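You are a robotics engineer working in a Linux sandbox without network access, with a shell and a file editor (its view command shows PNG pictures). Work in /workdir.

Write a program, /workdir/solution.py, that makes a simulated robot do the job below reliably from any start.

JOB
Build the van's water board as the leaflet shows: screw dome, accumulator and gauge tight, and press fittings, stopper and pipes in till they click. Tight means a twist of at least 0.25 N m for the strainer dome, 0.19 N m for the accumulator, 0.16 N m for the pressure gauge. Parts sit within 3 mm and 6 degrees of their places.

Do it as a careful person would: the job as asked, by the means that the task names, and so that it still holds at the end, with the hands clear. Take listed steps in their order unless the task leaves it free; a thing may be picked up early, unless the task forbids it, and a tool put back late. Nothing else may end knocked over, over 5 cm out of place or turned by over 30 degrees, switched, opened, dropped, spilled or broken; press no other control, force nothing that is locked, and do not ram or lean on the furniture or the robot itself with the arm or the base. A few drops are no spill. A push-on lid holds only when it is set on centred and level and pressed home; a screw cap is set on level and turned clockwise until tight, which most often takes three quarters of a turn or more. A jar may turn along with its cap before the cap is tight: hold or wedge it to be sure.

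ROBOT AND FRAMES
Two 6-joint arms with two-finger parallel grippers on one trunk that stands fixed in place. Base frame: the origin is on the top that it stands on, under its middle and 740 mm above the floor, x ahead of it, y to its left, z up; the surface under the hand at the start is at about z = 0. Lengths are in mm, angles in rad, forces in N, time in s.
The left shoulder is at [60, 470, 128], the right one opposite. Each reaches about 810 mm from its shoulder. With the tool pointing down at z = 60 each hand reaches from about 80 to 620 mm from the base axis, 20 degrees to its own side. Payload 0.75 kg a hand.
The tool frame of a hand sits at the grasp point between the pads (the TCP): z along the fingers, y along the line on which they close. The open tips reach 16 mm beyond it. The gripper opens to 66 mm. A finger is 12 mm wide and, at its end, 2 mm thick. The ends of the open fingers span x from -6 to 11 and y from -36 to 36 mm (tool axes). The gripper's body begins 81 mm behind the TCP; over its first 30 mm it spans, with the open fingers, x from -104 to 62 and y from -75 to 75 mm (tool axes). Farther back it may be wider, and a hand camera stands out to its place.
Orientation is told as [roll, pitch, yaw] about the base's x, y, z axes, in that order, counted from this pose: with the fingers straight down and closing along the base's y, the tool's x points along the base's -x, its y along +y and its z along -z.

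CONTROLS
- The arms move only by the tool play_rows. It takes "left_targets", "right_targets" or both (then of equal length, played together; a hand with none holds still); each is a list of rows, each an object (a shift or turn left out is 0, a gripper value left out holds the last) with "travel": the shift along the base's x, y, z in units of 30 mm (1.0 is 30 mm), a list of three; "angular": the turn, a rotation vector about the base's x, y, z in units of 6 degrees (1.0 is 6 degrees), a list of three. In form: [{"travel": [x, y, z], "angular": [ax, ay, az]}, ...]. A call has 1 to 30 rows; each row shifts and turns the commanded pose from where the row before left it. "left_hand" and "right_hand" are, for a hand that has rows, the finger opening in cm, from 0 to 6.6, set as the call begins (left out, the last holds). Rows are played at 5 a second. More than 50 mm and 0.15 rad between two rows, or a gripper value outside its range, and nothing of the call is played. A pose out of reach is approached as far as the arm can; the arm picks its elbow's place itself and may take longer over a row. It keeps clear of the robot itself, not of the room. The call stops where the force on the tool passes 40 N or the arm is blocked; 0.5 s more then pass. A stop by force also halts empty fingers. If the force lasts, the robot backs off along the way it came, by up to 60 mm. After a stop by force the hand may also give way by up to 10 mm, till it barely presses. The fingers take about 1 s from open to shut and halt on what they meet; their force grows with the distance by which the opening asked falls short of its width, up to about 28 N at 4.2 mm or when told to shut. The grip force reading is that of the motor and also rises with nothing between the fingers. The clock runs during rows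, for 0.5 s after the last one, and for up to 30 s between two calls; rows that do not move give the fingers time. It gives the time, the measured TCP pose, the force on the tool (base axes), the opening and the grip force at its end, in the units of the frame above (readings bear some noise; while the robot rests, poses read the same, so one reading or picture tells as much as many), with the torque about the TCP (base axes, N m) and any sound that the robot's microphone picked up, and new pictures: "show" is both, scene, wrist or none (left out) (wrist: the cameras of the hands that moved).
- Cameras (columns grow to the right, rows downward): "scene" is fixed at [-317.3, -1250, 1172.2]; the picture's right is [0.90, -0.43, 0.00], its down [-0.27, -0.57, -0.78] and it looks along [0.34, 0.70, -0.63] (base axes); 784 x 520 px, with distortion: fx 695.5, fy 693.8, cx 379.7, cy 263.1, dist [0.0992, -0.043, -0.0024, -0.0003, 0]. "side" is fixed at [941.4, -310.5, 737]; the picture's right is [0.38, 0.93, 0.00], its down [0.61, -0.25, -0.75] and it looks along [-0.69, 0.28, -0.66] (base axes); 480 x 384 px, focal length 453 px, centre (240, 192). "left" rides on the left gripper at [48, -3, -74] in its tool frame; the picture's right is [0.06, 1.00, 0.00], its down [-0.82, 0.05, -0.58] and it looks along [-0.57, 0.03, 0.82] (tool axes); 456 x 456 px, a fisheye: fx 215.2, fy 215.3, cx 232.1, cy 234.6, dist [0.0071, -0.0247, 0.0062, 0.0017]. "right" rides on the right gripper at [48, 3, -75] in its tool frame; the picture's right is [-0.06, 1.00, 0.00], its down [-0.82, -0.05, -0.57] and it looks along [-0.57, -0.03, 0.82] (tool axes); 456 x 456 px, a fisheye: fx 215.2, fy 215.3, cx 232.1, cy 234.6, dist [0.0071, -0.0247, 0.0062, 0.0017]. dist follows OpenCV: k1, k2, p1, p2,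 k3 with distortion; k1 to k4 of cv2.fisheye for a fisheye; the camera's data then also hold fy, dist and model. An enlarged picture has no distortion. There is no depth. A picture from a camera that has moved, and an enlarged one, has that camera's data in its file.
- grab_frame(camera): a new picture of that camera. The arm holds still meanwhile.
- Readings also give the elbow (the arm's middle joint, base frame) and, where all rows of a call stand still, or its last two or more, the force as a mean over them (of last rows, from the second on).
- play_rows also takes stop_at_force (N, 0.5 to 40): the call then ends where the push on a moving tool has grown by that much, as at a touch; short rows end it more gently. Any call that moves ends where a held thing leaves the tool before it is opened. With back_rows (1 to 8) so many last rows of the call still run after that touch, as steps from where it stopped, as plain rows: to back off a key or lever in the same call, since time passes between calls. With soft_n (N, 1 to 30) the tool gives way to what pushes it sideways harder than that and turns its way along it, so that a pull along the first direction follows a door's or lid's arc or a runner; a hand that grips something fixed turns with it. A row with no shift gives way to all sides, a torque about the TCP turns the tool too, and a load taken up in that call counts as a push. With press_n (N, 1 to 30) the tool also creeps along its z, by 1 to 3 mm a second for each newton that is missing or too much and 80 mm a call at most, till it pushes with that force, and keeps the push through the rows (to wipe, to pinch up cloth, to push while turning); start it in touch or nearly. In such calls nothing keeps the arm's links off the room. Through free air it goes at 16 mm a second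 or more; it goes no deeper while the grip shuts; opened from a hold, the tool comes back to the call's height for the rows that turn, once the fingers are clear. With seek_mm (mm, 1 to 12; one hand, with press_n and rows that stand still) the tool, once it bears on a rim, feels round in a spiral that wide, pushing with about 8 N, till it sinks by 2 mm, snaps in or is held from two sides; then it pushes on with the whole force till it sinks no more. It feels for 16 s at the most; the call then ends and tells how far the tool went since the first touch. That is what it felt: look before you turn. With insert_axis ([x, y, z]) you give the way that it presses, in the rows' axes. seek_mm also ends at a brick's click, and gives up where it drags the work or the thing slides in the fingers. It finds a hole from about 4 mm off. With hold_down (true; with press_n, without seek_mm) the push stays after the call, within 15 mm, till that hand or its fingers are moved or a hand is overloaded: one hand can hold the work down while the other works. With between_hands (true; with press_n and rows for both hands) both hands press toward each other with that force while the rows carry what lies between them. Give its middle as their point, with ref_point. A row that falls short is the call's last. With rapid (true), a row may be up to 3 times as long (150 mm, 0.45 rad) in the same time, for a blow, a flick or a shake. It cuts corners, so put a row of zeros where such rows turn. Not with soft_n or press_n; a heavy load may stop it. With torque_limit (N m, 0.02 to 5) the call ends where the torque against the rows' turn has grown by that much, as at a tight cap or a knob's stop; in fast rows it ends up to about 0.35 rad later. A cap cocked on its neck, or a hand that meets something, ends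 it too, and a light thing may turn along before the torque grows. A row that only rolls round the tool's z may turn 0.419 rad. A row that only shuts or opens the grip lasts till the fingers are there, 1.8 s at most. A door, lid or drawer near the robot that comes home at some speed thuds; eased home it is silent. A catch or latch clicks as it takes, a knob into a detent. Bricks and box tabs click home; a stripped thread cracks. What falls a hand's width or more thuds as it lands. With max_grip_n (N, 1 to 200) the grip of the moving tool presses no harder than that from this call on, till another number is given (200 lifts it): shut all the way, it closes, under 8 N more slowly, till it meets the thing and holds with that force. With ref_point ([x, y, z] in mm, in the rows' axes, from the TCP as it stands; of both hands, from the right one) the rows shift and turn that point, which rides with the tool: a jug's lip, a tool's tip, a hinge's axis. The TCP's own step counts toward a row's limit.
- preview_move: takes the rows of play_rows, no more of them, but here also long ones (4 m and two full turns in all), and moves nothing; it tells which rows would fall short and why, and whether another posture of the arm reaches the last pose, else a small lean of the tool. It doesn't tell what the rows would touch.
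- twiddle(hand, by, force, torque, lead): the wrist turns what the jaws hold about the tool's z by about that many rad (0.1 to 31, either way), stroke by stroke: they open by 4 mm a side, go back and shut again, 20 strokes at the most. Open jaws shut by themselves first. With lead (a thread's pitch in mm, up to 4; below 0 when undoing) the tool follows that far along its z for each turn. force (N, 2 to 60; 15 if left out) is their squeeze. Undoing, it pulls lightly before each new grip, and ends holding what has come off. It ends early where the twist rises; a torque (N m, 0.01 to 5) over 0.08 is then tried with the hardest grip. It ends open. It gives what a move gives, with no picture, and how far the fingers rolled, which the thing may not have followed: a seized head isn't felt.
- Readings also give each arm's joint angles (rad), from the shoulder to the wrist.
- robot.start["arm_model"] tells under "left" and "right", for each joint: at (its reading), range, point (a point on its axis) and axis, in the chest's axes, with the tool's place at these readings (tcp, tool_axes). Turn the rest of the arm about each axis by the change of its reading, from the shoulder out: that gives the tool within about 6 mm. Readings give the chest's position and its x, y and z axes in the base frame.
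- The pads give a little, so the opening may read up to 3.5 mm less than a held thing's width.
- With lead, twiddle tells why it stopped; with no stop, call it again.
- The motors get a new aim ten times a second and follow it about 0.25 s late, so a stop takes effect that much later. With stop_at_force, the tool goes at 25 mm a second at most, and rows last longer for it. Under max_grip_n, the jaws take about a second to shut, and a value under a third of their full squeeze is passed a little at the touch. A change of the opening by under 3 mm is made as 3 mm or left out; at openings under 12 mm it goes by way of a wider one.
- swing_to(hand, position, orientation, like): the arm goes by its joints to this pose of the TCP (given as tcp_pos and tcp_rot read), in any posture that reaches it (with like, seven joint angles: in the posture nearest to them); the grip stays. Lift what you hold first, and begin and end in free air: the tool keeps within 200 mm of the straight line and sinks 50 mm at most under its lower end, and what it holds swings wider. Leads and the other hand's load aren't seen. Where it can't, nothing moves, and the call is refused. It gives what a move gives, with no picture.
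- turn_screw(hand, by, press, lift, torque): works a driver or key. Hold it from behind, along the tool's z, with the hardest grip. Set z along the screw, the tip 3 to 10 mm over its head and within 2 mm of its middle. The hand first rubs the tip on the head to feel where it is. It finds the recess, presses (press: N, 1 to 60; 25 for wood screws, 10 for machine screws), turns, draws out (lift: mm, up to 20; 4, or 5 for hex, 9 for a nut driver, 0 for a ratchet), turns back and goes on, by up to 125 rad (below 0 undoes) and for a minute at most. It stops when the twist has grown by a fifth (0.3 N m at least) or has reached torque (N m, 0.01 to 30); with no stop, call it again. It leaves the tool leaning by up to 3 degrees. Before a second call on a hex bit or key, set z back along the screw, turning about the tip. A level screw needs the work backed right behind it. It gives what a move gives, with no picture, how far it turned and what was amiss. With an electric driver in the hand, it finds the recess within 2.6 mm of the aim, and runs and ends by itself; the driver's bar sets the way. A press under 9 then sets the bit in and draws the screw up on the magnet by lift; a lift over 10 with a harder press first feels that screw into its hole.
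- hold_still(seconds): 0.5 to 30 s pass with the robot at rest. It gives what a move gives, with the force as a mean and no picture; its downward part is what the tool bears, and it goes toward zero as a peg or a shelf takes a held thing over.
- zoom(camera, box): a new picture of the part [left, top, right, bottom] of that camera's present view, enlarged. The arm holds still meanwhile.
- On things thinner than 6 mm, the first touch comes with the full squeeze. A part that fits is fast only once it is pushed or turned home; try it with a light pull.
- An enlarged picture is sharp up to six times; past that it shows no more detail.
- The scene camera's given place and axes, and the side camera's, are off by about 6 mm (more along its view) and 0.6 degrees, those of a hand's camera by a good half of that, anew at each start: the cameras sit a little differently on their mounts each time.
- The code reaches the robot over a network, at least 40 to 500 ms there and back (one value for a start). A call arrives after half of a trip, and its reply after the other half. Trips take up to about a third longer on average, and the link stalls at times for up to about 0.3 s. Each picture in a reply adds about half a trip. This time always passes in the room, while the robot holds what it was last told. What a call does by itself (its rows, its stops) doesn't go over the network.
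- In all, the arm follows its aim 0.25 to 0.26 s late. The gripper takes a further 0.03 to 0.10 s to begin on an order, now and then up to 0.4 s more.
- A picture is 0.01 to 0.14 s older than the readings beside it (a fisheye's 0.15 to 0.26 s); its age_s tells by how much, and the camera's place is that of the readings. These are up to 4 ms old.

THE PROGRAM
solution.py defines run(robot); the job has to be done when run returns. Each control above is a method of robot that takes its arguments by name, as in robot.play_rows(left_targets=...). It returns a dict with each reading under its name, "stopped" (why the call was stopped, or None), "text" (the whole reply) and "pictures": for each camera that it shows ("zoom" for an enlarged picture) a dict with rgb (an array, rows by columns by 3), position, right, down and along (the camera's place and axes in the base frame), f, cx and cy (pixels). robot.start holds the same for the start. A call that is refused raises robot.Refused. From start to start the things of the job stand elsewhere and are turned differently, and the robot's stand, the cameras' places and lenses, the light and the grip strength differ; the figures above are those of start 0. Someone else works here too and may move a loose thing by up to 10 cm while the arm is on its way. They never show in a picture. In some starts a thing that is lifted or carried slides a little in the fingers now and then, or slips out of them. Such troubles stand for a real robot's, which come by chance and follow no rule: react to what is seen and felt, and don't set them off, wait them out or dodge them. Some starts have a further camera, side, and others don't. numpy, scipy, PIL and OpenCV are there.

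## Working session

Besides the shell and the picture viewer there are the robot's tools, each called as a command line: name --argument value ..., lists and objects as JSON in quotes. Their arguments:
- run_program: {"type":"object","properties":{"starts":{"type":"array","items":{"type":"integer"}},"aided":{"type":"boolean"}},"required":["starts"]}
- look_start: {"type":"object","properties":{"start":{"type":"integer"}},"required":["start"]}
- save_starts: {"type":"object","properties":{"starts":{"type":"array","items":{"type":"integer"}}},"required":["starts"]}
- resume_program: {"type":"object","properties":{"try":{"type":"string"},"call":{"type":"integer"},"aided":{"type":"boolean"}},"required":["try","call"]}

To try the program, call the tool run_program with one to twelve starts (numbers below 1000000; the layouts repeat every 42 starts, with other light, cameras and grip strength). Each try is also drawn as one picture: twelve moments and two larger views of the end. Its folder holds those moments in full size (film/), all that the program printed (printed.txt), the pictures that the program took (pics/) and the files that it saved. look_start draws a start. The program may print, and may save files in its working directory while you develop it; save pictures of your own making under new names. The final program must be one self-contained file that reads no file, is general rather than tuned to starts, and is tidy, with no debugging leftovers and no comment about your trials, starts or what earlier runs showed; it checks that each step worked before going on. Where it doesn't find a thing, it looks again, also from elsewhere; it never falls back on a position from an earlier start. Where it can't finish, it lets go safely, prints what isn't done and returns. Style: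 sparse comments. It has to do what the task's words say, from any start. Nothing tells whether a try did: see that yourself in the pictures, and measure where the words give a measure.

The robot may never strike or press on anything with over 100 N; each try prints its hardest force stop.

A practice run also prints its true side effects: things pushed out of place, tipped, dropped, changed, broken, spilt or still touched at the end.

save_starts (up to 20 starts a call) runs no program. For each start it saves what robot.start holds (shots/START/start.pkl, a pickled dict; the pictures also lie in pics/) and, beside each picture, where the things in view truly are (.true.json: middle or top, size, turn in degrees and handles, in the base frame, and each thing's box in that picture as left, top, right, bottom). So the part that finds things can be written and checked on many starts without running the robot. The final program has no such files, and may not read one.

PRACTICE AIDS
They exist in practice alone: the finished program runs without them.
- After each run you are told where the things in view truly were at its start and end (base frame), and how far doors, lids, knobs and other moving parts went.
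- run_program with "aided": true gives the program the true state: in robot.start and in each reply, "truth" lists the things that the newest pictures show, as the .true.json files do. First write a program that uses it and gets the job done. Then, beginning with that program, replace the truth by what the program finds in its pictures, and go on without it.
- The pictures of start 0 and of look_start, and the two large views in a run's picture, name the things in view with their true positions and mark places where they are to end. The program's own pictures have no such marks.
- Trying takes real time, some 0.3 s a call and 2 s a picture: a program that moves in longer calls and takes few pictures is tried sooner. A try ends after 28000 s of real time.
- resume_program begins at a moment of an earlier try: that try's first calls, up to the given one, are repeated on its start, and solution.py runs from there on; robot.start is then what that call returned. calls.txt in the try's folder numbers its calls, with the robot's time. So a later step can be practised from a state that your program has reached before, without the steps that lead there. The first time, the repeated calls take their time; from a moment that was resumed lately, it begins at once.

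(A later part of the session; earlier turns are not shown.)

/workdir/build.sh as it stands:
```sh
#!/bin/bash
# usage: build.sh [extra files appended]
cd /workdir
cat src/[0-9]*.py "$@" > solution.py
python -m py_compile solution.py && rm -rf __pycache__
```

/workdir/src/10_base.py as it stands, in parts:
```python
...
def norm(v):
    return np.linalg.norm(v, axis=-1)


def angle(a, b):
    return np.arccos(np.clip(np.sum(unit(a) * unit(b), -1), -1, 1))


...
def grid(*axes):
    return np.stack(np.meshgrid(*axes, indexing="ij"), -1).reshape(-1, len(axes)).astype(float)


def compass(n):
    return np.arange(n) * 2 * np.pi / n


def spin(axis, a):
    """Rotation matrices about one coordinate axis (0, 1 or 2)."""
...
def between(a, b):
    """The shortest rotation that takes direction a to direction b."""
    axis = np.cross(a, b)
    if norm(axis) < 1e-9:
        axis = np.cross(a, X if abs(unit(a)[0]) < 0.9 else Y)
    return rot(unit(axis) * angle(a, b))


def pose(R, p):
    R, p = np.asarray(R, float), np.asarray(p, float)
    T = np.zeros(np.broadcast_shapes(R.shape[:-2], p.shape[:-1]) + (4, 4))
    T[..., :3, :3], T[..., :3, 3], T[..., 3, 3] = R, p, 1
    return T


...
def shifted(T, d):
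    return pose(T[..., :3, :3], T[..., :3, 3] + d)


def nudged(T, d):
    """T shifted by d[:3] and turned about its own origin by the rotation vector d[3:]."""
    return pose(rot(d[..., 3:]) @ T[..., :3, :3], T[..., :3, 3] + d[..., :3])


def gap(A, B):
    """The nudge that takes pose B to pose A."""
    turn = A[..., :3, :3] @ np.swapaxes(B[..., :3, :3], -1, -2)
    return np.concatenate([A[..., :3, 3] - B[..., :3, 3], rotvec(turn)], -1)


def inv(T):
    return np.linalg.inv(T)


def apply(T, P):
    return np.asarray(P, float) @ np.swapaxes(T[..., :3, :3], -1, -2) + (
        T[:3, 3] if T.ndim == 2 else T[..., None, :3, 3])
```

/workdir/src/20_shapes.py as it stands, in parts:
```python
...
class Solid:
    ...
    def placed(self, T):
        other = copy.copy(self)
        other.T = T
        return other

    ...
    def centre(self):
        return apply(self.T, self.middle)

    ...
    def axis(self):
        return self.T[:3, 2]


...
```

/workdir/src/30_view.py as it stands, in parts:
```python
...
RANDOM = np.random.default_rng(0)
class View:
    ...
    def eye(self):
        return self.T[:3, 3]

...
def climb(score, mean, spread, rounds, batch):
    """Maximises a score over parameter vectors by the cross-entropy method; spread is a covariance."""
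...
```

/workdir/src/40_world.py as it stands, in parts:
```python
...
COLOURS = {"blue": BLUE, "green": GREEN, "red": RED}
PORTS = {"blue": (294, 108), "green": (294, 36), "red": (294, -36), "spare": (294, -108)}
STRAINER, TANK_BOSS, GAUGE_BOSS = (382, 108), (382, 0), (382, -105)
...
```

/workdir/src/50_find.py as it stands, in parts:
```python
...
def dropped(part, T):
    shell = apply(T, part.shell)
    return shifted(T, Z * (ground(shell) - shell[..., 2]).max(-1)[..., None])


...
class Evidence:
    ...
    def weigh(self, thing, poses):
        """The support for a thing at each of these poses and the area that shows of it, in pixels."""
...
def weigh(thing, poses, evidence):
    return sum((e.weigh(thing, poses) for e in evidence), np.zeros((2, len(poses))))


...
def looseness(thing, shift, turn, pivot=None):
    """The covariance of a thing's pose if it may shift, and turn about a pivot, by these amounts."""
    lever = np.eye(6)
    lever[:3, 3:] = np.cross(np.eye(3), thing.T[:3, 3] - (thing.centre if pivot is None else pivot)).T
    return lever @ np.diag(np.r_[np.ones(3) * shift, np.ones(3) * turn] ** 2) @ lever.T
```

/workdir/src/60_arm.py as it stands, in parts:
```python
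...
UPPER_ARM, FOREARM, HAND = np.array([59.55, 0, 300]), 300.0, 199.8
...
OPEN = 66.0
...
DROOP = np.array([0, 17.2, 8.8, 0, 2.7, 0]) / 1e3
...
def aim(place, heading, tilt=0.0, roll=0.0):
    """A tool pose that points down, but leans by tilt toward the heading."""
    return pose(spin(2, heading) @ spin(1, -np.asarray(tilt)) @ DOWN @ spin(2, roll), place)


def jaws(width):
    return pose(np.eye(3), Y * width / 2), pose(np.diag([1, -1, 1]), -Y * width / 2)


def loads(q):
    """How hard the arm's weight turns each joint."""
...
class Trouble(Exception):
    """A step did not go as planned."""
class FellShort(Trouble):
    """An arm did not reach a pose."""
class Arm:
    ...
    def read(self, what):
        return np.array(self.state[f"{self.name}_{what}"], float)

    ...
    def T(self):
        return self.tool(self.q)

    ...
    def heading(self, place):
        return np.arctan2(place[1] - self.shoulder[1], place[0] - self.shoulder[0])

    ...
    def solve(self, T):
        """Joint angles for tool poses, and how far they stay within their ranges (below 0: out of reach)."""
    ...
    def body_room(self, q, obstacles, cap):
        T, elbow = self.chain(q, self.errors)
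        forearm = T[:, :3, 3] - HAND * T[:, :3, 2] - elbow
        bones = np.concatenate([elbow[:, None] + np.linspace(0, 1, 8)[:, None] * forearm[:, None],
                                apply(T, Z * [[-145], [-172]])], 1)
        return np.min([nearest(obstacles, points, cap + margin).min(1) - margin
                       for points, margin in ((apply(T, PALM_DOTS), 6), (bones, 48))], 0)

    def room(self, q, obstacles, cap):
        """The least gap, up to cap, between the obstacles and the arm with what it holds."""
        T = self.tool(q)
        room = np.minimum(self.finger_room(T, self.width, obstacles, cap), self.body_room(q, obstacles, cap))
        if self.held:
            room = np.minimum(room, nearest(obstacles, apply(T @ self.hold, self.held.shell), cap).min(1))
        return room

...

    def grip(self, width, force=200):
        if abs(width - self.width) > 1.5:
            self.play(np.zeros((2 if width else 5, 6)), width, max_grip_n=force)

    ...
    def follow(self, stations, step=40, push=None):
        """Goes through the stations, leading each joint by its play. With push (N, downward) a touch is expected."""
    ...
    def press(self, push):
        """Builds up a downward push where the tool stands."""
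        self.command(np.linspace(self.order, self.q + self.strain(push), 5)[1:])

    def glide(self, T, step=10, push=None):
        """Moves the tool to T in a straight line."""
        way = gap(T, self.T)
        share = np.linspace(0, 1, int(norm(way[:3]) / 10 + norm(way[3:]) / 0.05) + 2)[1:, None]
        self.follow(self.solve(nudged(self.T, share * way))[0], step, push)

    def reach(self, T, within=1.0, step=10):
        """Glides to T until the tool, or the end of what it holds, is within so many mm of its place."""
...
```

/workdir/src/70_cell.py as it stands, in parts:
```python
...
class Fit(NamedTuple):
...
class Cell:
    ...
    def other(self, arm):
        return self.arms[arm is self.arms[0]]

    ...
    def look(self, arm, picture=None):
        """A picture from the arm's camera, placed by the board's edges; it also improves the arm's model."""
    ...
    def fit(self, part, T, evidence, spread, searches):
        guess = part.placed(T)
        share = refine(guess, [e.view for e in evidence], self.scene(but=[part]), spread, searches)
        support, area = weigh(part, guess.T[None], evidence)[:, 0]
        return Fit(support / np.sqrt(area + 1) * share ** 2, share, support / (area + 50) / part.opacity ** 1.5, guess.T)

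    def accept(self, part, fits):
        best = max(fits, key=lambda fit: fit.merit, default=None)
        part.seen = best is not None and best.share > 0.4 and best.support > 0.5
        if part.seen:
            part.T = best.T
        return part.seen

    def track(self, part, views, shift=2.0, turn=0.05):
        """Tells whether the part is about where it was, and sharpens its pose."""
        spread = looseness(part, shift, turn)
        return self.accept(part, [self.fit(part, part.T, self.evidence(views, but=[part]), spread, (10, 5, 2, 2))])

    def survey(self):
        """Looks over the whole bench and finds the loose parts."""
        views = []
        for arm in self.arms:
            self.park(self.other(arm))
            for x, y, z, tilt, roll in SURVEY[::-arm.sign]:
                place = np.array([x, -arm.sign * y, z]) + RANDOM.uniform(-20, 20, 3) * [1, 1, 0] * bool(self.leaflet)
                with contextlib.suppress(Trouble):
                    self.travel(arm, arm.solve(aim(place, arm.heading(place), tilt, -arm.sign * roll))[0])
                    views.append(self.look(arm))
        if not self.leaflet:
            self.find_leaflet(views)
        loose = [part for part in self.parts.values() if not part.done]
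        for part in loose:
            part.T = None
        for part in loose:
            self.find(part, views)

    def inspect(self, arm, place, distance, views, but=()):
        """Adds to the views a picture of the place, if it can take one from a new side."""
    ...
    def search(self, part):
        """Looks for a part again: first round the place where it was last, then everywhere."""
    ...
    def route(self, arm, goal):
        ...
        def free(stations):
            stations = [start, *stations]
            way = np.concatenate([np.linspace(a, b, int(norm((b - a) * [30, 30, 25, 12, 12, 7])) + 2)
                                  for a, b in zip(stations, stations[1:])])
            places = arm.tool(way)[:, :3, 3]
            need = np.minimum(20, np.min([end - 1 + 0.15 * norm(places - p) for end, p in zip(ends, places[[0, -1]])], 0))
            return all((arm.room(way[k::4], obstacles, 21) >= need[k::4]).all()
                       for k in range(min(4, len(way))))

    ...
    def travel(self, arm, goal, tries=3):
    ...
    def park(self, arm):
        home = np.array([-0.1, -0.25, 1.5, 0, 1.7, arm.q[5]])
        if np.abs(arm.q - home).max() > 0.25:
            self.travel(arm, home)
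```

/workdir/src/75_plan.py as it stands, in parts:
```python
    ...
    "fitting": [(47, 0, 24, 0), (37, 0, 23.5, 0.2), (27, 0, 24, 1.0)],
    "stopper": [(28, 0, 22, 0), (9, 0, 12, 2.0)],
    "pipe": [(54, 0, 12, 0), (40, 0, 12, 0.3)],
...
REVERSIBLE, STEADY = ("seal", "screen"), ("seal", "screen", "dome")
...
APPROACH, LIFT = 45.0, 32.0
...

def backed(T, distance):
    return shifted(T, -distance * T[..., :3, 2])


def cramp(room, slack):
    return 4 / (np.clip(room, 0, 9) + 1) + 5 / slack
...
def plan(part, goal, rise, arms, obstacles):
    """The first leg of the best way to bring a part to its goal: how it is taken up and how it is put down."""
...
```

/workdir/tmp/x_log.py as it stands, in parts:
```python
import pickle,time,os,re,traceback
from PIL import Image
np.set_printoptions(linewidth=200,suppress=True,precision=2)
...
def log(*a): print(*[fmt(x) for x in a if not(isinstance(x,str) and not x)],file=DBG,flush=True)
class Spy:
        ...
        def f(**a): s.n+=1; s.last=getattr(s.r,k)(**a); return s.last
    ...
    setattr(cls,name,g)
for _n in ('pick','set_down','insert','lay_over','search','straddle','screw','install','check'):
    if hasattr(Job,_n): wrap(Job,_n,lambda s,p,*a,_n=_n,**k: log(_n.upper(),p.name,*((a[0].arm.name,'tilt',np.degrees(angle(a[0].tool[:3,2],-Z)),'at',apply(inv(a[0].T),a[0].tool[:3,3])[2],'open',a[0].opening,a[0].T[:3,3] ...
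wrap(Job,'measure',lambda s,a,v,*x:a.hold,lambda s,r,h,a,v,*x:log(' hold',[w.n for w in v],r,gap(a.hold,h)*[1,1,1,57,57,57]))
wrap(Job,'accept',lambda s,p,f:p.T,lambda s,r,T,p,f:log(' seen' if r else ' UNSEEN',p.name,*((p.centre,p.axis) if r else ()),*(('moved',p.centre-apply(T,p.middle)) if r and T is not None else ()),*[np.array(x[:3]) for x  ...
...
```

```bash
cd /workdir; python - <<'EOF'
s=open('src/70_cell.py').read()
s=s.replace('''            places = arm.tool(way)[:, :3, 3]
''','''            tools = arm.tool(way)
            places, wrists = tools[:, :3, 3], backed(tools, HAND)[:, :3, 3]
            outreach = norm((wrists - arm.shoulder)[:, :2])
            if outreach.min() < min(110, outreach[0], outreach[-1]) - 15:
                return False
''')
s=s.replace('''        return Fit(support / np.sqrt(area + 1) * share ** 2, share, support / (area + 50) / part.opacity ** 1.5, guess.T)
''','''        sunk = max(dropped(part, guess.T)[2, 3] - guess.T[2, 3] - 2, 0) * (guess.centre[2] < 45)
        return Fit(support / np.sqrt(area + 1) * share ** 2 / (1 + min(sunk, 6) / 3), share,
                   support / (area + 50) / part.opacity ** 1.5, guess.T)
''')
a=s.index('    def track('); b=s.index('    def survey(')
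s=s[:a]+'''    def track(self, part, views, shift=2.0, turn=0.05, also=()):
        """Tells whether the part is about where it was, or at one of the other poses, and sharpens its pose."""
        evidence, spread = self.evidence(views, but=[part]), looseness(part, shift, turn)
        return self.accept(part, [self.fit(part, T, evidence, spread, (10, 5, 2, 2)) for T in (part.T, *also)])

    def measure(self, arm, views):
        """Finds how the held part sits in the fingers, in which it may have slid or swung."""
        def slid(v):
            return arm.T @ nudged(np.eye(4), v @ np.eye(6)[[0, 2, 4]]) @ arm.hold

        part = arm.held
        evidence = self.evidence(views, but=[part])
        slide = climb(lambda v: weigh(part, slid(v), evidence)[0], np.zeros(3), np.diag([5, 5, 0.25]) ** 2, 6, 70)
        to_world = np.kron(np.eye(2), arm.T[:3, :3])
        spread = to_world @ looseness(part.placed(arm.hold), [2, 0.7, 2], [0.015, 0.06, 0.015], np.zeros(3)) @ to_world.T
        kept, moved = (self.fit(part, T, evidence, spread, (10, 5, 2, 2)) for T in (part.T, slid(slide)))
        best = moved if moved.merit > 1.2 * max(kept.merit, 0) else kept
        if best.share < 0.25:
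            raise Trouble("it does not show in the hand")
        part.T, arm.hold = best.T, inv(arm.T) @ best.T
        return kept, moved

'''+s[b:]
open('src/70_cell.py','w').write(s)

s=open('src/60_arm.py').read()
a=s.index('            if self.held:\n                self.held.T = self.T @ self.hold'); b=s.index('    def grip(')
s=s[:a]+'''            stopped, text = self.state["stopped"], self.state["text"]
            if stopped or "out of reach" in text:
                self.order = self.q + DROOP * loads(self.q)
            if self.held:
                self.held.T = self.T @ self.hold
                if "left the tool" in text or self.width < 2:
                    self.held.seen, self.held = False, None
                    raise Trouble("it slipped out of the fingers")
            if stopped or "out of reach" in text:
                raise Trouble(stopped) if stopped else FellShort("the arm fell short")

'''+s[b:]
s=s.replace('''def jaws(width):''','''def backed(T, distance):
    return shifted(T, -distance * T[..., :3, 2])


def jaws(width):''')
open('src/60_arm.py','w').write(s)
s=open('src/75_plan.py').read().replace('''def backed(T, distance):
    return shifted(T, -distance * T[..., :3, 2])


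''','').replace('"stopper": [(28, 0, 22, 0), (9, 0, 12, 2.0)]','"stopper": [(29, 0, 21.6, 0), (9, 0, 12, 2.0)]'); open('src/75_plan.py','w').write(s)
EOF
cat > src/80_job.py <<'EOF'
# ---------------------------------------------------------------- the job

class Seat(NamedTuple):
    """Where a part goes. The heights are those of its lower end: fastened, set in loosely, at the mouth, and clear."""
    place: tuple
    home: float
    loose: float
    mouth: float
    clear: float
    grip_height: float = 0
    squeeze: float = 200
    twist: float = 0
    clicks: bool = False
    needs: str = None

    def at(self, height):
        return at([*self.place, height])


SEATS = {
    "seal": Seat(STRAINER, 49, 59, 61, 65),
    "screen": Seat(STRAINER, 51, 51, 61, 61, squeeze=14, needs="seal"),
    "dome": Seat(STRAINER, 53, 59, 61, 96, 30, squeeze=16, twist=0.25, needs="screen"),
    "accumulator": Seat(TANK_BOSS, 43, 49.5, 55, 55, 78, twist=0.19),
    "gauge": Seat(GAUGE_BOSS, 43, 48.5, 55, 55, 42, twist=0.16),
    **{f"{name} fitting": Seat(PORTS[name], 37, 38.5, 55, 55, 50, clicks=True) for name in COLOURS},
    "stopper": Seat(PORTS["spare"], 37, 39.5, 55, 55, clicks=True),
    **{f"{name} pipe": Seat(PORTS[name], 79, 80.5, 97, 97, 54, clicks=True, needs=f"{name} fitting") for name in COLOURS},
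}
FINGERTIP = 16.5


def seated(part, height, within=3.0):
    """Tells whether the part stands over its seat with its lower end no higher than that."""
    upward = abs(part.axis[2]) if part.kind in REVERSIBLE else part.axis[2]
    end = part.centre - part.axis * np.sign(part.axis[2]) * part.length / 2
    return (part.seen and upward > np.cos(0.04 * within) and norm(end[:2] - SEATS[part.name].place) < within
            and end[2] < height + within * 0.7)


class Job(Cell):
    taken = None

    def install(self, part):
        seat = SEATS[part.name]
        for _ in range(14):
            try:
                if not part.seen:
                    self.search(part)
                if not seated(part, seat.loose, 4.5):
                    self.move(part)
                elif seat.twist:
                    self.screw(part)
                elif seat.clicks:
                    self.push_home(part)
                elif not seated(part, seat.home, 2):
                    self.push_down(part)
                if seated(part, seat.home) if part.fast else not (seat.twist or seat.clicks) and seated(part, seat.home, 2):
                    part.done = True
                    return
            except (Trouble, self.robot.Refused) as trouble:
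                print(f"{part.name}: {trouble}")
                self.let_go()

    def let_go(self):
        """Puts back what a hand holds, and draws the hands away from what is near them."""
        for arm in self.arms:
            with contextlib.suppress(Trouble, self.robot.Refused):
                if arm.held:
                    arm.glide(shifted(arm.T, Z * LIFT))
                    self.set_down(arm.held, self.taken)
            with contextlib.suppress(Trouble, self.robot.Refused):
                if arm.held:
                    arm.glide(dropped(arm.held, arm.held.T) @ inv(arm.hold), push=0)
                    arm.held.seen = False
            with contextlib.suppress(Trouble, self.robot.Refused):
                if arm.held or arm.room(arm.q[None], self.obstacles(), 12)[0] < 10:
                    self.release(arm, min(arm.width + 12, OPEN))

    def move(self, part):
        """Takes the part to its seat, or to a place from which it can be taken there."""
        seat = SEATS[part.name]
        goal = seat.at(seat.clear if part.kind == "seal" else seat.loose)
        take, put = plan(part, goal, seat.clear + 22 - goal[2, 3], self.arms, self.obstacles(but=[part]))
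        part.T, part.fast = take.T, False
        self.pick(part, take)
        if put.T is not goal:
            return self.set_down(part, put)
        if part.kind == "seal":
            self.hover(part, put)
            put.arm.reach(self.carrying(put, goal), 0.6)
        else:
            self.insert(part, put)
        self.release(put.arm, put.opening)
        self.check(part)

    def pick(self, part, take):
        arm = take.arm
        self.park(self.other(arm))
        arm.grip(take.opening)
        self.travel(arm, arm.solve(backed(take.tool, APPROACH))[0])
        if not self.track(part, [self.look(arm)], [2, 2, 0.7], [0.02, 0.02, 0.06]):
            raise Trouble("it is not where it was")
        middle = apply(take.T, part.middle)
        tool = shifted(pose(between(take.T[:3, 2], part.axis), np.zeros(3)) @ shifted(take.tool, -middle), part.centre)
        arm.reach(backed(tool, 32), 2)
        if arm.reach(tool, 1.2, step=7) > 4:
            part.seen = False
            raise Trouble("the fingers do not get round it")
        arm.grip(0, SEATS[part.name].squeeze)
        if not -4 < arm.width - take.span < 2:
            part.seen = False
            raise Trouble("the fingers missed it")
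        slip = gap(inv(arm.T) @ tool, np.eye(4)) * [1, 0, 1, 0, 1, 0]
        arm.held, arm.hold = part, nudged(np.eye(4), slip) @ inv(tool) @ part.T
        self.taken = take._replace(T=part.T)
        arm.glide(shifted(arm.T, Z * LIFT), step=7)

    @staticmethod
    def carrying(put, T):
        """The tool's pose, turned as in the plan, that has the held part at T."""
        tools = T @ pose(spin(2, compass(720)), np.zeros(3)) @ inv(put.arm.hold)
        return tools[norm(gap(tools, put.tool)[:, 3:]).argmin()]

    @staticmethod
    def release(arm, opening):
        arm.held = None
        arm.grip(opening)
        arm.glide(backed(arm.T, APPROACH))

    def set_down(self, part, put):
        arm = put.arm
        self.travel(arm, arm.solve(self.carrying(put, shifted(put.T, Z * LIFT)))[0])
        with contextlib.suppress(Trouble):
            self.measure(arm, [self.look(arm)])
        arm.reach(self.carrying(put, shifted(put.T, Z * 4)), 1.5)
        arm.glide(self.carrying(put, put.T), push=1)
        self.release(arm, put.opening)
        self.track(part, [self.look(arm)], [4, 4, 0.7], [0.02, 0.02, 0.1])

    def hover(self, part, put):
        """Holds the part just over its seat, measured from two sides."""
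        arm, seat = put.arm, SEATS[part.name]
        self.travel(arm, arm.solve(self.carrying(put, seat.at(seat.clear + 22)))[0])
        watcher = self.other(arm)
        watcher.grip(OPEN)
        self.measure(arm, self.inspect(watcher, np.r_[seat.place, seat.clear + 8], 150, [self.look(arm)], but=[part]))
        arm.reach(self.carrying(put, seat.at(seat.clear + 6)), 2.5)
        self.measure(arm, [self.look(arm), self.look(watcher)])

    def insert(self, part, put):
        arm, seat = put.arm, SEATS[part.name]
        for _ in range(3):
            self.hover(part, put)
            if self.enter(part, put):
                break
            arm.glide(self.carrying(put, seat.at(seat.clear + 10)))
        else:
            raise Trouble("it does not go in")
        arm.glide(self.carrying(put, seat.at(seat.loose)), step=3, push=3)
        if seat.clicks and seat.grip_height and angle(arm.T[:3, 2], -Z) < 1:
            part.fast = self.click(arm, (14, 22, 28))
        arm.press(0)

    def enter(self, part, put):
        """Lowers the part into the mouth, circling if it stands on the rim. Tells whether it went in."""
        arm, seat = put.arm, SEATS[part.name]
        inside = max(seat.mouth - 3.5, seat.loose + 2.5)
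        arm.reach(self.carrying(put, seat.at(seat.mouth + 2.5)), 0.7, step=6)
        arm.glide(self.carrying(put, seat.at(inside - 2)), step=2, push=3)
        for radius in (1.2, 2.2, 3.2):
            if part.T[2, 3] > inside:
                circle = shifted(self.carrying(put, seat.at(inside)), spin(2, compass(12)) @ X * radius)
                arm.follow(arm.solve(circle)[0], step=1, push=4)
        return part.T[2, 3] < inside

    def click(self, arm, pushes):
        """Pushes ever harder until it clicks. Tells whether it did."""
        self.state["sounds"].clear()
        for push in pushes:
            arm.press(push)
            if re.search("snap|click", " ".join(self.state["sounds"])):
                return True
        return False

    def check(self, part):
        """Looks from two sides at how the part stands in its seat."""
        seat = SEATS[part.name]
        middle = np.r_[seat.place, seat.home + part.length / 2]
        views = []
        for arm in sorted(self.arms, key=lambda arm: norm(arm.T[:3, 3] - middle)):
            if norm(arm.T[:3, 3] - middle) < 200:
                views.append(self.look(arm))
            else:
                views = self.inspect(arm, middle, 170, views, but=[part])
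        self.track(part, views, also=[seat.at(seat.home), seat.at(seat.loose)])

    @contextlib.contextmanager
    def straddling(self, part, height, opening, roll=0.0):
        """Keeps a hand over the seated part, in line with it, with the TCP at that height of the part."""
        place = np.r_[SEATS[part.name].place, part.centre[2] - part.length / 2 + height]
        arm = min(self.arms, key=lambda arm: norm(arm.shoulder - place))
        lean, turn = grid((0, 0.25, 0.5), np.linspace(-np.pi / 2, np.pi / 2, 13)).T
        tools = aim(place, arm.heading(place), np.array([0 * lean, lean, lean]), turn)
        tools[2] = backed(tools[2], max(part.length - height + 32, 20))
        q, slack = arm.solve(tools)
        obstacles = self.obstacles(but=[part])
        room = np.min([arm.body_room(way, obstacles, 8) for way in q], 0)
        best = (lean + np.abs(turn - roll) - room / 2 + 40 * np.maximum(0.2 - slack[2], 0)).argmin()
        self.park(self.other(arm))
        arm.grip(opening)
        self.travel(arm, q[2, best])
        self.look(arm)
        arm.reach(tools[2, best], 1.5)
        if lean[best]:
            arm.glide(tools[1, best], step=7)
        arm.reach(tools[0, best], 0.7, step=7)
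        yield arm
        arm.press(0)
        arm.grip(opening)
        arm.follow(q[:, best], step=10)

    def push_down(self, part):
        """Pushes the seal down the neck with both fingertips, or the screen into its recess."""
        seat = SEATS[part.name]
        with self.straddling(part, part.length + FINGERTIP + 3, 47.5 if part.kind == "seal" else 12,
                             RANDOM.uniform(-1.5, 1.5)) as arm:
            arm.glide(shifted(arm.T, Z * (seat.home + part.length + FINGERTIP - arm.T[2, 3])), step=2, push=3)
            for push in (8, 16, 24):
                arm.press(push)
                if arm.T[2, 3] < seat.home + part.length + FINGERTIP + 0.5:
                    break
        self.check(part)

    def push_home(self, part):
        height = SEATS[part.name].grip_height
        with self.straddling(part, height or part.length + FINGERTIP + 2, 2 * part.radius + 12 if height else 0) as arm:
            arm.grip(0)
            part.fast = self.click(arm, (5, 16, 24, 29, 33))
        self.check(part)
        part.fast = part.fast or seated(part, SEATS[part.name].home - 1.5)

    def screw(self, part):
        seat = SEATS[part.name]
        opening = min(2 * part.radius + 12, OPEN)
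        with self.straddling(part, seat.grip_height, opening) as arm:
            place = np.r_[seat.place, arm.T[2, 3]]
            for squeeze, pieces in [(8, 10)] * 5 + [(12, 3), (17, 3), (23, 3), (200, 4)]:
                q = np.r_[arm.q[:5], -2.5 * arm.sign]
                arm.follow([q])
                arm.reach(pose(between(arm.T[:3, 2], -Z) @ arm.T[:3, :3], np.r_[seat.place, arm.T[2, 3]]), 0.8)
                arm.grip(0, squeeze)
                q = arm.q
                for _ in range(pieces):
                    q[5] = arm.q[5] + 0.5 * arm.sign
                    arm.follow([q], push=3)
                    log('   lag', int(1000 * arm.sign * (arm.order - arm.q)[5]), 'M', arm.read('torque'), arm.width)
                arm.press(0)
                arm.grip(opening)
                self.look(arm)
                log('TRUTH', squeeze, [(t['yaw'], t['foot_top_z'][0]) for t in self.robot.last.get('truth', []) if part.name in t['name'] and 'seal' not in t['name']])
            part.fast = True
        self.check(part)

    def build(self):
        for arm in self.arms:
            self.look(arm, self.robot.start["pictures"][arm.name])
        for name, seat in SEATS.items():
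            if not seat.needs or self.parts[seat.needs].done:
                self.install(self.parts[name])
        for arm in self.arms * 2:
            with contextlib.suppress(Trouble, self.robot.Refused):
                self.park(arm)
        undone = [name for name in SEATS if not self.parts[name].done]
        print("Not done: " + ", ".join(undone) if undone else "The water board is built.")


def run(robot):
    Job(robot).build()
EOF
python - <<'EOF'
s=open('/workdir/tmp/x_log.py').read()
s=s.replace("('pick','set_down','insert','lay_over','search','straddle','screw','install','check')","('pick','set_down','hover','search','push_down','push_home','screw','install','check')")
s=s.replace("[w.n for w in v],r,gap","[w.n for w in v],*[np.array(f[:3]) for f in r],gap")
s=s.replace("import pickle,time,os,re,traceback\n","\n\nimport pickle,time,os,re,traceback,builtins\ndef print(*a,**k):\n    builtins.print(*a,**k)\n    if 'file' not in k: log('!!',*a)\n")
open('/workdir/tmp/x_log.py','w').write(s)
EOF
./build.sh tmp/x_log.py
```

```text
(no output)
```

run_program --starts '[0,16,12,38]' --aided true

```text
start 0: the program ran to its end; ended at 3233 s after 1796 calls; force stops 18, the hardest at 48 N; side effects: none; picture: runs/018_start0/film.png
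truly, at the start (base frame, mm): dome seal middle [325.0, 230.0, 19.0], turned -90.0 degrees; strainer screen middle [199.0, -32.0, 31.0], turned 141.0 degrees; strainer dome middle [327.0, 314.0, 34.0], turned -34.0 degrees; accumulator middle [241.0, 249.0, 36.0], turned -14.0 degrees; pressure gauge middle [336.0, 420.0, 23.0], turned -108.0 degrees; check fitting middle [441.0, -384.0, 21.0], turned -84.0 degrees; pipe tail middle [380.0, -320.0, 49.0], turned -90.0 degrees; check fitting middle [331.0, -408.0, 21.0], turned -161.0 degrees; pipe tail middle [380.0, -390.0, 49.0], turned -90.0 degrees; check fitting middle [304.0, -247.0, 21.0], turned 148.0 degrees; pipe tail middle [380.0, -250.0, 49.0], turned -90.0 degrees; port stopper middle [180.0, -413.0, 13.0], turned 103.0 degrees; manifold plate middle [340.0, -20.0, 36.0], turned -90.0 degrees; water kit board middle [330.0, -20.0, 15.0], turned -90.0 degrees; water board leaflet middle [607.0, 32.0, 133.0], turned -89.0 degrees
truly, at the end (base frame, mm): dome seal middle [397.0, 107.0, 51.0], turned 165.0 degrees; strainer screen middle [398.0, 107.0, 73.0], turned 176.0 degrees; strainer dome middle [398.0, 107.0, 78.0], turned -11.0 degrees; accumulator middle [359.0, 61.0, 69.0], turned -157.0 degrees; pressure gauge middle [383.0, -106.0, 66.0], turned -22.0 degrees; check fitting middle [310.0, 113.0, 67.0], turned 130.0 degrees; pipe tail middle [310.0, 113.0, 119.0], turned -126.0 degrees; check fitting middle [305.0, 41.0, 67.0], turned -178.0 degrees; pipe tail middle [292.0, -390.0, 16.0], turned 37.0 degrees; check fitting middle [302.0, -225.0, 21.0], turned 144.0 degrees; pipe tail middle [373.0, -231.0, 49.0], turned -95.0 degrees; port stopper middle [159.0, -396.0, 11.0], turned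 -27.0 degrees; orange t-shirt middle [398.0, -757.0, 32.0], its own corners (two of the hem, then the upper outer ends) [[337.0, -761.0, 2.0], [390.0, -755.0, 1.0], [431.0, -858.0, 1.0], [347.0, -682.0, 1.0]], the middle of its top edge [481.0, -766.0, 3.0], 18% lying open
truly, parts that move: label printer cover turns from 0 (shut) to 110 (open) degrees: -0 at the start, -0 to -0 on the way, -0 at the end; label printer power button slides from 0 (shut) to 4 (open) mm: -0 at the start, -0 to -0 on the way, -0 at the end
the measured one
gauge: stopped in row 3 (right hand): the force on the tool passed its limit at 40 N (the readings are from after the stop); the commanded pose is now the measured one
gauge: stopped in row 3 (right hand): the force on the tool passed its limit at 42 N (the readings are from after the stop); the commanded pose is now the measured one
gauge: stopped in row 3 (right hand): the force on the tool passed its limit at 40 N (the readings are from after the stop); the commanded pose is now the measured one
gauge: stopped in row 3 (right hand): the force on the tool passed its limit at 41 N (the readings are from after the stop); the commanded pose is now the measured one
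blue fitting: it is not where it was
blue fitting: it does not go in
blue fitting: it does not go in
blue fitting: it does not go in
blue fitting: it is not where it was
blue fitting: it does not go in
green fitting: it is not where it was
red fitting: it is not where it was
red fitting: no grasp has room
red fitting: no grasp has room
red fitting: no grasp has room
red fitting: no grasp has room
red fitting: no grasp has room
red fitting: no grasp has room
red fitting: no grasp has room
red fitting: no grasp has room
red fitting: no grasp has room
red fitting: no grasp has room
red fitting: no grasp has room
red fitting: no grasp has room
red fitting: no grasp has room
stopper: it is not to be seen
stopper: it is not where it was
stopper: the arm fell short
stopper: the arm fell short
stopper: the arm fell short
stopper: the arm fell short
stopper: the arm fell short
stopper: the arm fell short
stopper: the arm fell short
stopper: the arm fell short
stopper: the arm fell short
stopper: the arm fell short
stopper: the arm fell short
stopper: the arm fell short
blue pipe: it is not where it was
blue pipe: stopped in row 5 (right hand): the force on the tool passed its limit at 41 N (the readings are from after the stop); the commanded pose is now the measured one
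blue pipe: it does not go in
green pipe: no grasp has room
green pipe: no grasp has room
green pipe: no grasp has room
green pipe: no grasp has room
green pipe: no grasp has room
green pipe: no grasp has room
green pipe: no grasp has room
green pipe: no grasp has room
green pipe: no grasp has room
green pipe: no grasp has room
green pipe: no grasp has room
green pipe: no grasp has room
green pipe: no grasp has room
green pipe: no grasp has room
Not done: dome, accumulator, gauge, red fitting, stopper, green pipe, red pipe

start 16: the program ran to its end; ended at 2678 s after 1415 calls; force stops 21, the hardest at 51 N; side effects: none; picture: runs/018_start16/film.png
truly, at the start (base frame, mm): dome seal middle [325.0, 230.0, 19.0], turned -90.0 degrees; strainer screen middle [349.0, 308.0, 31.0], turned 120.0 degrees; strainer dome middle [418.0, 421.0, 32.0], turned 123.0 degrees; accumulator middle [109.0, 56.0, 27.0], turned 176.0 degrees; pressure gauge middle [220.0, 219.0, 32.0], turned 153.0 degrees; check fitting middle [301.0, -385.0, 21.0], turned 158.0 degrees; pipe tail middle [380.0, -320.0, 49.0], turned -90.0 degrees; check fitting middle [487.0, -361.0, 14.0], turned 106.0 degrees; pipe tail middle [380.0, -390.0, 49.0], turned -90.0 degrees; check fitting middle [158.0, -213.0, 12.0], turned -169.0 degrees; pipe tail middle [380.0, -250.0, 49.0], turned -90.0 degrees; port stopper middle [210.0, -466.0, 18.0], turned -97.0 degrees; manifold plate middle [340.0, -20.0, 36.0], turned -90.0 degrees; water kit board middle [330.0, -20.0, 15.0], turned -90.0 degrees; water board leaflet middle [596.0, -25.0, 133.0], turned -91.0 degrees
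truly, at the end (base frame, mm): dome seal middle [422.0, 103.0, 51.0], turned 86.0 degrees; strainer screen middle [423.0, 102.0, 73.0], turned 108.0 degrees; strainer dome middle [422.0, 102.0, 78.0], turned -13.0 degrees; accumulator middle [492.0, -60.0, 36.0], turned 179.0 degrees; pressure gauge middle [265.0, 241.0, 32.0], turned 150.0 degrees; check fitting middle [334.0, 106.0, 67.0], turned -138.0 degrees; pipe tail middle [334.0, 106.0, 119.0], turned -138.0 degrees; check fitting middle [331.0, 34.0, 67.0], turned 87.0 degrees; pipe tail middle [62.0, 51.0, 7.0], turned 166.0 degrees; check fitting middle [328.0, -38.0, 67.0], turned 41.0 degrees; pipe tail middle [328.0, -38.0, 119.0], turned -53.0 degrees; port stopper middle [335.0, -99.0, 73.0], turned -32.0 degrees; orange t-shirt middle [398.0, -757.0, 32.0], its own corners (two of the hem, then the upper outer ends) [[337.0, -761.0, 2.0], [390.0, -755.0, 1.0], [431.0, -858.0, 1.0], [347.0, -682.0, 1.0]], the middle of its top edge [481.0, -766.0, 3.0], 18% lying open
t 40 N (the readings are from after the stop); the commanded pose is now the measured one
stopper: stopped in row 4 (right hand): the force on the tool passed its limit at 41 N (the readings are from after the stop); the commanded pose is now the measured one
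stopper: stopped in row 5 (right hand): the force on the tool passed its limit at 40 N (the readings are from after the stop); the commanded pose is now the measured one
stopper: stopped in row 5 (right hand): the force on the tool passed its limit at 41 N (the readings are from after the stop); the commanded pose is now the measured one
stopper: stopped in row 5 (right hand): the force on the tool passed its limit at 40 N (the readings are from after the stop); the commanded pose is now the measured one
stopper: stopped in row 4 (right hand): the force on the tool passed its limit at 40 N (the readings are from after the stop); the commanded pose is now the measured one
stopper: stopped in row 5 (right hand): the force on the tool passed its limit at 41 N (the readings are from after the stop); the commanded pose is now the measured one
stopper: stopped in row 5 (right hand): the force on the tool passed its limit at 40 N (the readings are from after the stop); the commanded pose is now the measured one
stopper: stopped in row 3 (right hand): the force on the tool passed its limit at 40 N (the readings are from after the stop); the commanded pose is now the measured one
stopper: stopped in row 5 (right hand): the force on the tool passed its limit at 41 N (the readings are from after the stop); the commanded pose is now the measured one
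stopper: stopped in row 5 (right hand): the force on the tool passed its limit at 41 N (the readings are from after the stop); the commanded pose is now the measured one
stopper: stopped in row 5 (right hand): the force on the tool passed its limit at 41 N (the readings are from after the stop); the commanded pose is now the measured one
blue pipe: the arm fell short
blue pipe: it is not where it was
green pipe: no grasp has room
green pipe: no grasp has room
green pipe: no grasp has room
green pipe: no grasp has room
green pipe: no grasp has room
green pipe: no grasp has room
green pipe: no grasp has room
green pipe: no grasp has room
green pipe: no grasp has room
green pipe: no grasp has room
green pipe: no grasp has room
green pipe: no grasp has room
green pipe: no grasp has room
green pipe: no grasp has room
Not done: dome, accumulator, gauge, stopper, green pipe

start 12: the program ran to its end; ended at 5133 s after 2380 calls; force stops 24, the hardest at 51 N; side effects: none; picture: runs/018_start12/film.png
truly, at the start (base frame, mm): dome seal middle [325.0, 180.0, 19.0], turned -90.0 degrees; strainer screen middle [163.0, 115.0, 15.0], turned -88.0 degrees; strainer dome middle [176.0, 226.0, 31.0], turned -61.0 degrees; accumulator middle [495.0, 145.0, 29.0], turned -9.0 degrees; pressure gauge middle [211.0, 322.0, 32.0], turned -39.0 degrees; check fitting middle [314.0, -345.0, 21.0], turned -23.0 degrees; pipe tail middle [380.0, -370.0, 49.0], turned -90.0 degrees; check fitting middle [326.0, -440.0, 21.0], turned 59.0 degrees; pipe tail middle [380.0, -440.0, 49.0], turned -90.0 degrees; check fitting middle [356.0, -485.0, 21.0], turned -66.0 degrees; pipe tail middle [380.0, -300.0, 49.0], turned -90.0 degrees; port stopper middle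 [446.0, -321.0, 20.0], turned -80.0 degrees; manifold plate middle [340.0, -70.0, 36.0], turned -90.0 degrees; water kit board middle [330.0, -70.0, 15.0], turned -90.0 degrees; water board leaflet middle [607.0, -71.0, 133.0], turned -91.0 degrees
truly, at the end (base frame, mm): dome seal middle [340.0, 89.0, 51.0], turned 93.0 degrees; strainer screen middle [340.0, 90.0, 73.0], turned -21.0 degrees; strainer dome middle [340.0, 90.0, 78.0], turned 15.0 degrees; accumulator middle [488.0, -88.0, 27.0], turned 3.0 degrees; pressure gauge middle [346.0, -123.0, 66.0], turned -106.0 degrees; check fitting middle [252.0, 87.0, 67.0], turned 18.0 degrees; pipe tail middle [350.0, -318.0, 49.0], turned -88.0 degrees; check fitting middle [254.0, 15.0, 67.0], turned 109.0 degrees; pipe tail middle [293.0, -3.0, 51.0], turned -107.0 degrees; check fitting middle [268.0, -348.0, 21.0], turned 168.0 degrees; pipe tail middle [347.0, -249.0, 49.0], turned -89.0 degrees; port stopper middle [266.0, -210.0, 27.0], turned -17.0 degrees; orange t-shirt middle [398.0, -807.0, 32.0], its own corners (two of the hem, then the upper outer ends) [[337.0, -811.0, 2.0], [390.0, -805.0, 1.0], [431.0, -908.0, 1.0], [347.0, -732.0, 1.0]], the middle of its top edge [481.0, -816.0, 3.0], 18% lying open
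opped in row 4 (right hand): the force on the tool passed its limit at 46 N (the readings are from after the stop); the commanded pose is now the measured one
gauge: stopped in row 4 (right hand): the force on the tool passed its limit at 43 N (the readings are from after the stop); the commanded pose is now the measured one
blue fitting: it is not where it was
blue fitting: it is not to be seen
blue fitting: it is not where it was
blue fitting: it is not to be seen
blue fitting: it is not where it was
blue fitting: it does not go in
green fitting: it is not where it was
green fitting: stopped in row 2 (right hand): the force on the tool passed its limit at 51 N (the readings are from after the stop); the commanded pose is now the measured one
red fitting: it is not where it was
red fitting: it slipped out of the fingers
red fitting: no grasp has room
red fitting: no grasp has room
red fitting: no grasp has room
red fitting: no grasp has room
red fitting: no grasp has room
red fitting: no grasp has room
red fitting: no grasp has room
red fitting: no grasp has room
red fitting: no grasp has room
red fitting: no grasp has room
red fitting: no grasp has room
red fitting: no grasp has room
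stopper: it is not where it was
stopper: it is not where it was
stopper: it is not to be seen
stopper: it is not to be seen
stopper: it is not to be seen
stopper: it is not to be seen
stopper: it is not to be seen
stopper: it is not to be seen
stopper: it is not to be seen
stopper: it is not to be seen
stopper: it is not to be seen
stopper: it is not to be seen
blue pipe: it is not to be seen
blue pipe: it is not to be seen
blue pipe: it does not go in
blue pipe: it does not go in
blue pipe: it is not to be seen
blue pipe: it is not to be seen
blue pipe: it is not to be seen
blue pipe: it is not to be seen
blue pipe: it is not to be seen
blue pipe: it is not to be seen
blue pipe: it is not to be seen
blue pipe: it is not to be seen
blue pipe: it is not where it was
green pipe: it is not to be seen
green pipe: it is not to be seen
green pipe: it is not to be seen
green pipe: no grasp has room
green pipe: no grasp has room
green pipe: no grasp has room
green pipe: no grasp has room
green pipe: no grasp has room
green pipe: no grasp has room
green pipe: no grasp has room
green pipe: no grasp has room
green pipe: no grasp has room
green pipe: no grasp has room
green pipe: no grasp has room
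Not done: dome, accumulator, gauge, red fitting, stopper, blue pipe, green pipe, red pipe

start 38: the program ran to its end; ended at 3419 s after 1619 calls; force stops 15, the hardest at 50 N; side effects: none; picture: runs/018_start38/film.png
truly, at the start (base frame, mm): dome seal middle [325.0, 230.0, 19.0], turned -90.0 degrees; strainer screen middle [282.0, 309.0, 31.0], turned -47.0 degrees; strainer dome middle [309.0, 385.0, 34.0], turned -113.0 degrees; accumulator middle [178.0, 64.0, 34.0], turned 123.0 degrees; pressure gauge middle [450.0, 374.0, 32.0], turned -109.0 degrees; check fitting middle [341.0, -272.0, 21.0], turned -33.0 degrees; pipe tail middle [380.0, -320.0, 49.0], turned -90.0 degrees; check fitting middle [191.0, -113.0, 21.0], turned -45.0 degrees; pipe tail middle [380.0, -390.0, 49.0], turned -90.0 degrees; check fitting middle [214.0, -188.0, 21.0], turned -160.0 degrees; pipe tail middle [380.0, -250.0, 49.0], turned -90.0 degrees; port stopper middle [272.0, -461.0, 13.0], turned -56.0 degrees; manifold plate middle [340.0, -20.0, 36.0], turned -90.0 degrees; water kit board middle [330.0, -20.0, 15.0], turned -90.0 degrees; water board leaflet middle [592.0, -17.0, 133.0], turned -90.0 degrees
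truly, at the end (base frame, mm): dome seal middle [377.0, 235.0, 69.0], turned 111.0 degrees; strainer screen middle [378.0, 232.0, 91.0], turned -142.0 degrees; strainer dome middle [377.0, 233.0, 96.0], turned -144.0 degrees; accumulator middle [341.0, 39.0, 60.0], turned 168.0 degrees; pressure gauge middle [111.0, 130.0, 21.0], turned -135.0 degrees; check fitting middle [290.0, 233.0, 83.0], turned 29.0 degrees; pipe tail middle [393.0, -300.0, 49.0], turned -90.0 degrees; check fitting middle [62.0, 3.0, 12.0], turned 147.0 degrees; pipe tail middle [393.0, -370.0, 49.0], turned -90.0 degrees; check fitting middle [299.0, -49.0, 39.0], turned 168.0 degrees; pipe tail middle [393.0, -230.0, 49.0], turned -90.0 degrees; port stopper middle [275.0, -473.0, 11.0], turned -58.0 degrees; orange t-shirt middle [398.0, -757.0, 32.0], its own corners (two of the hem, then the upper outer ends) [[337.0, -761.0, 2.0], [390.0, -755.0, 1.0], [431.0, -858.0, 1.0], [347.0, -682.0, 1.0]], the middle of its top edge [481.0, -766.0, 3.0], 18% lying open
 not where it was
gauge: it is not where it was
blue fitting: stopped in row 1 (left hand): the held thing left the tool; the commanded pose is now the measured one
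blue fitting: it slipped out of the fingers
blue fitting: it slipped out of the fingers
blue fitting: it slipped out of the fingers
blue fitting: it is not to be seen
blue fitting: it is not to be seen
blue fitting: it is not to be seen
blue fitting: it is not to be seen
blue fitting: it is not to be seen
blue fitting: it is not to be seen
blue fitting: it is not to be seen
green fitting: stopped in row 4 (left hand): the force on the tool passed its limit at 40 N (the readings are from after the stop); the commanded pose is now the measured one
green fitting: stopped in row 3 (left hand): the force on the tool passed its limit at 43 N (the readings are from after the stop); the commanded pose is now the measured one
green fitting: stopped in row 3 (left hand): the force on the tool passed its limit at 44 N (the readings are from after the stop); the commanded pose is now the measured one
green fitting: stopped in row 3 (left hand): the force on the tool passed its limit at 46 N (the readings are from after the stop); the commanded pose is now the measured one
green fitting: it does not show in the hand
green fitting: it does not go in
green fitting: the arm fell short
green fitting: the arm fell short
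green fitting: the arm fell short
green fitting: no grasp has room
green fitting: no grasp has room
green fitting: no grasp has room
green fitting: no grasp has room
green fitting: no grasp has room
red fitting: no grasp has room
red fitting: no grasp has room
red fitting: no grasp has room
red fitting: no grasp has room
red fitting: no grasp has room
red fitting: no grasp has room
red fitting: no grasp has room
red fitting: no grasp has room
red fitting: no grasp has room
red fitting: no grasp has room
red fitting: no grasp has room
red fitting: no grasp has room
red fitting: no grasp has room
stopper: the arm fell short
stopper: the arm fell short
stopper: the arm fell short
stopper: the arm fell short
stopper: the arm fell short
stopper: the arm fell short
stopper: the arm fell short
stopper: the arm fell short
stopper: the arm fell short
stopper: the arm fell short
stopper: the arm fell short
stopper: the arm fell short
stopper: the arm fell short
stopper: the arm fell short
Not done: dome, accumulator, gauge, blue fitting, green fitting, red fitting, stopper, blue pipe, green pipe, red pipe
```

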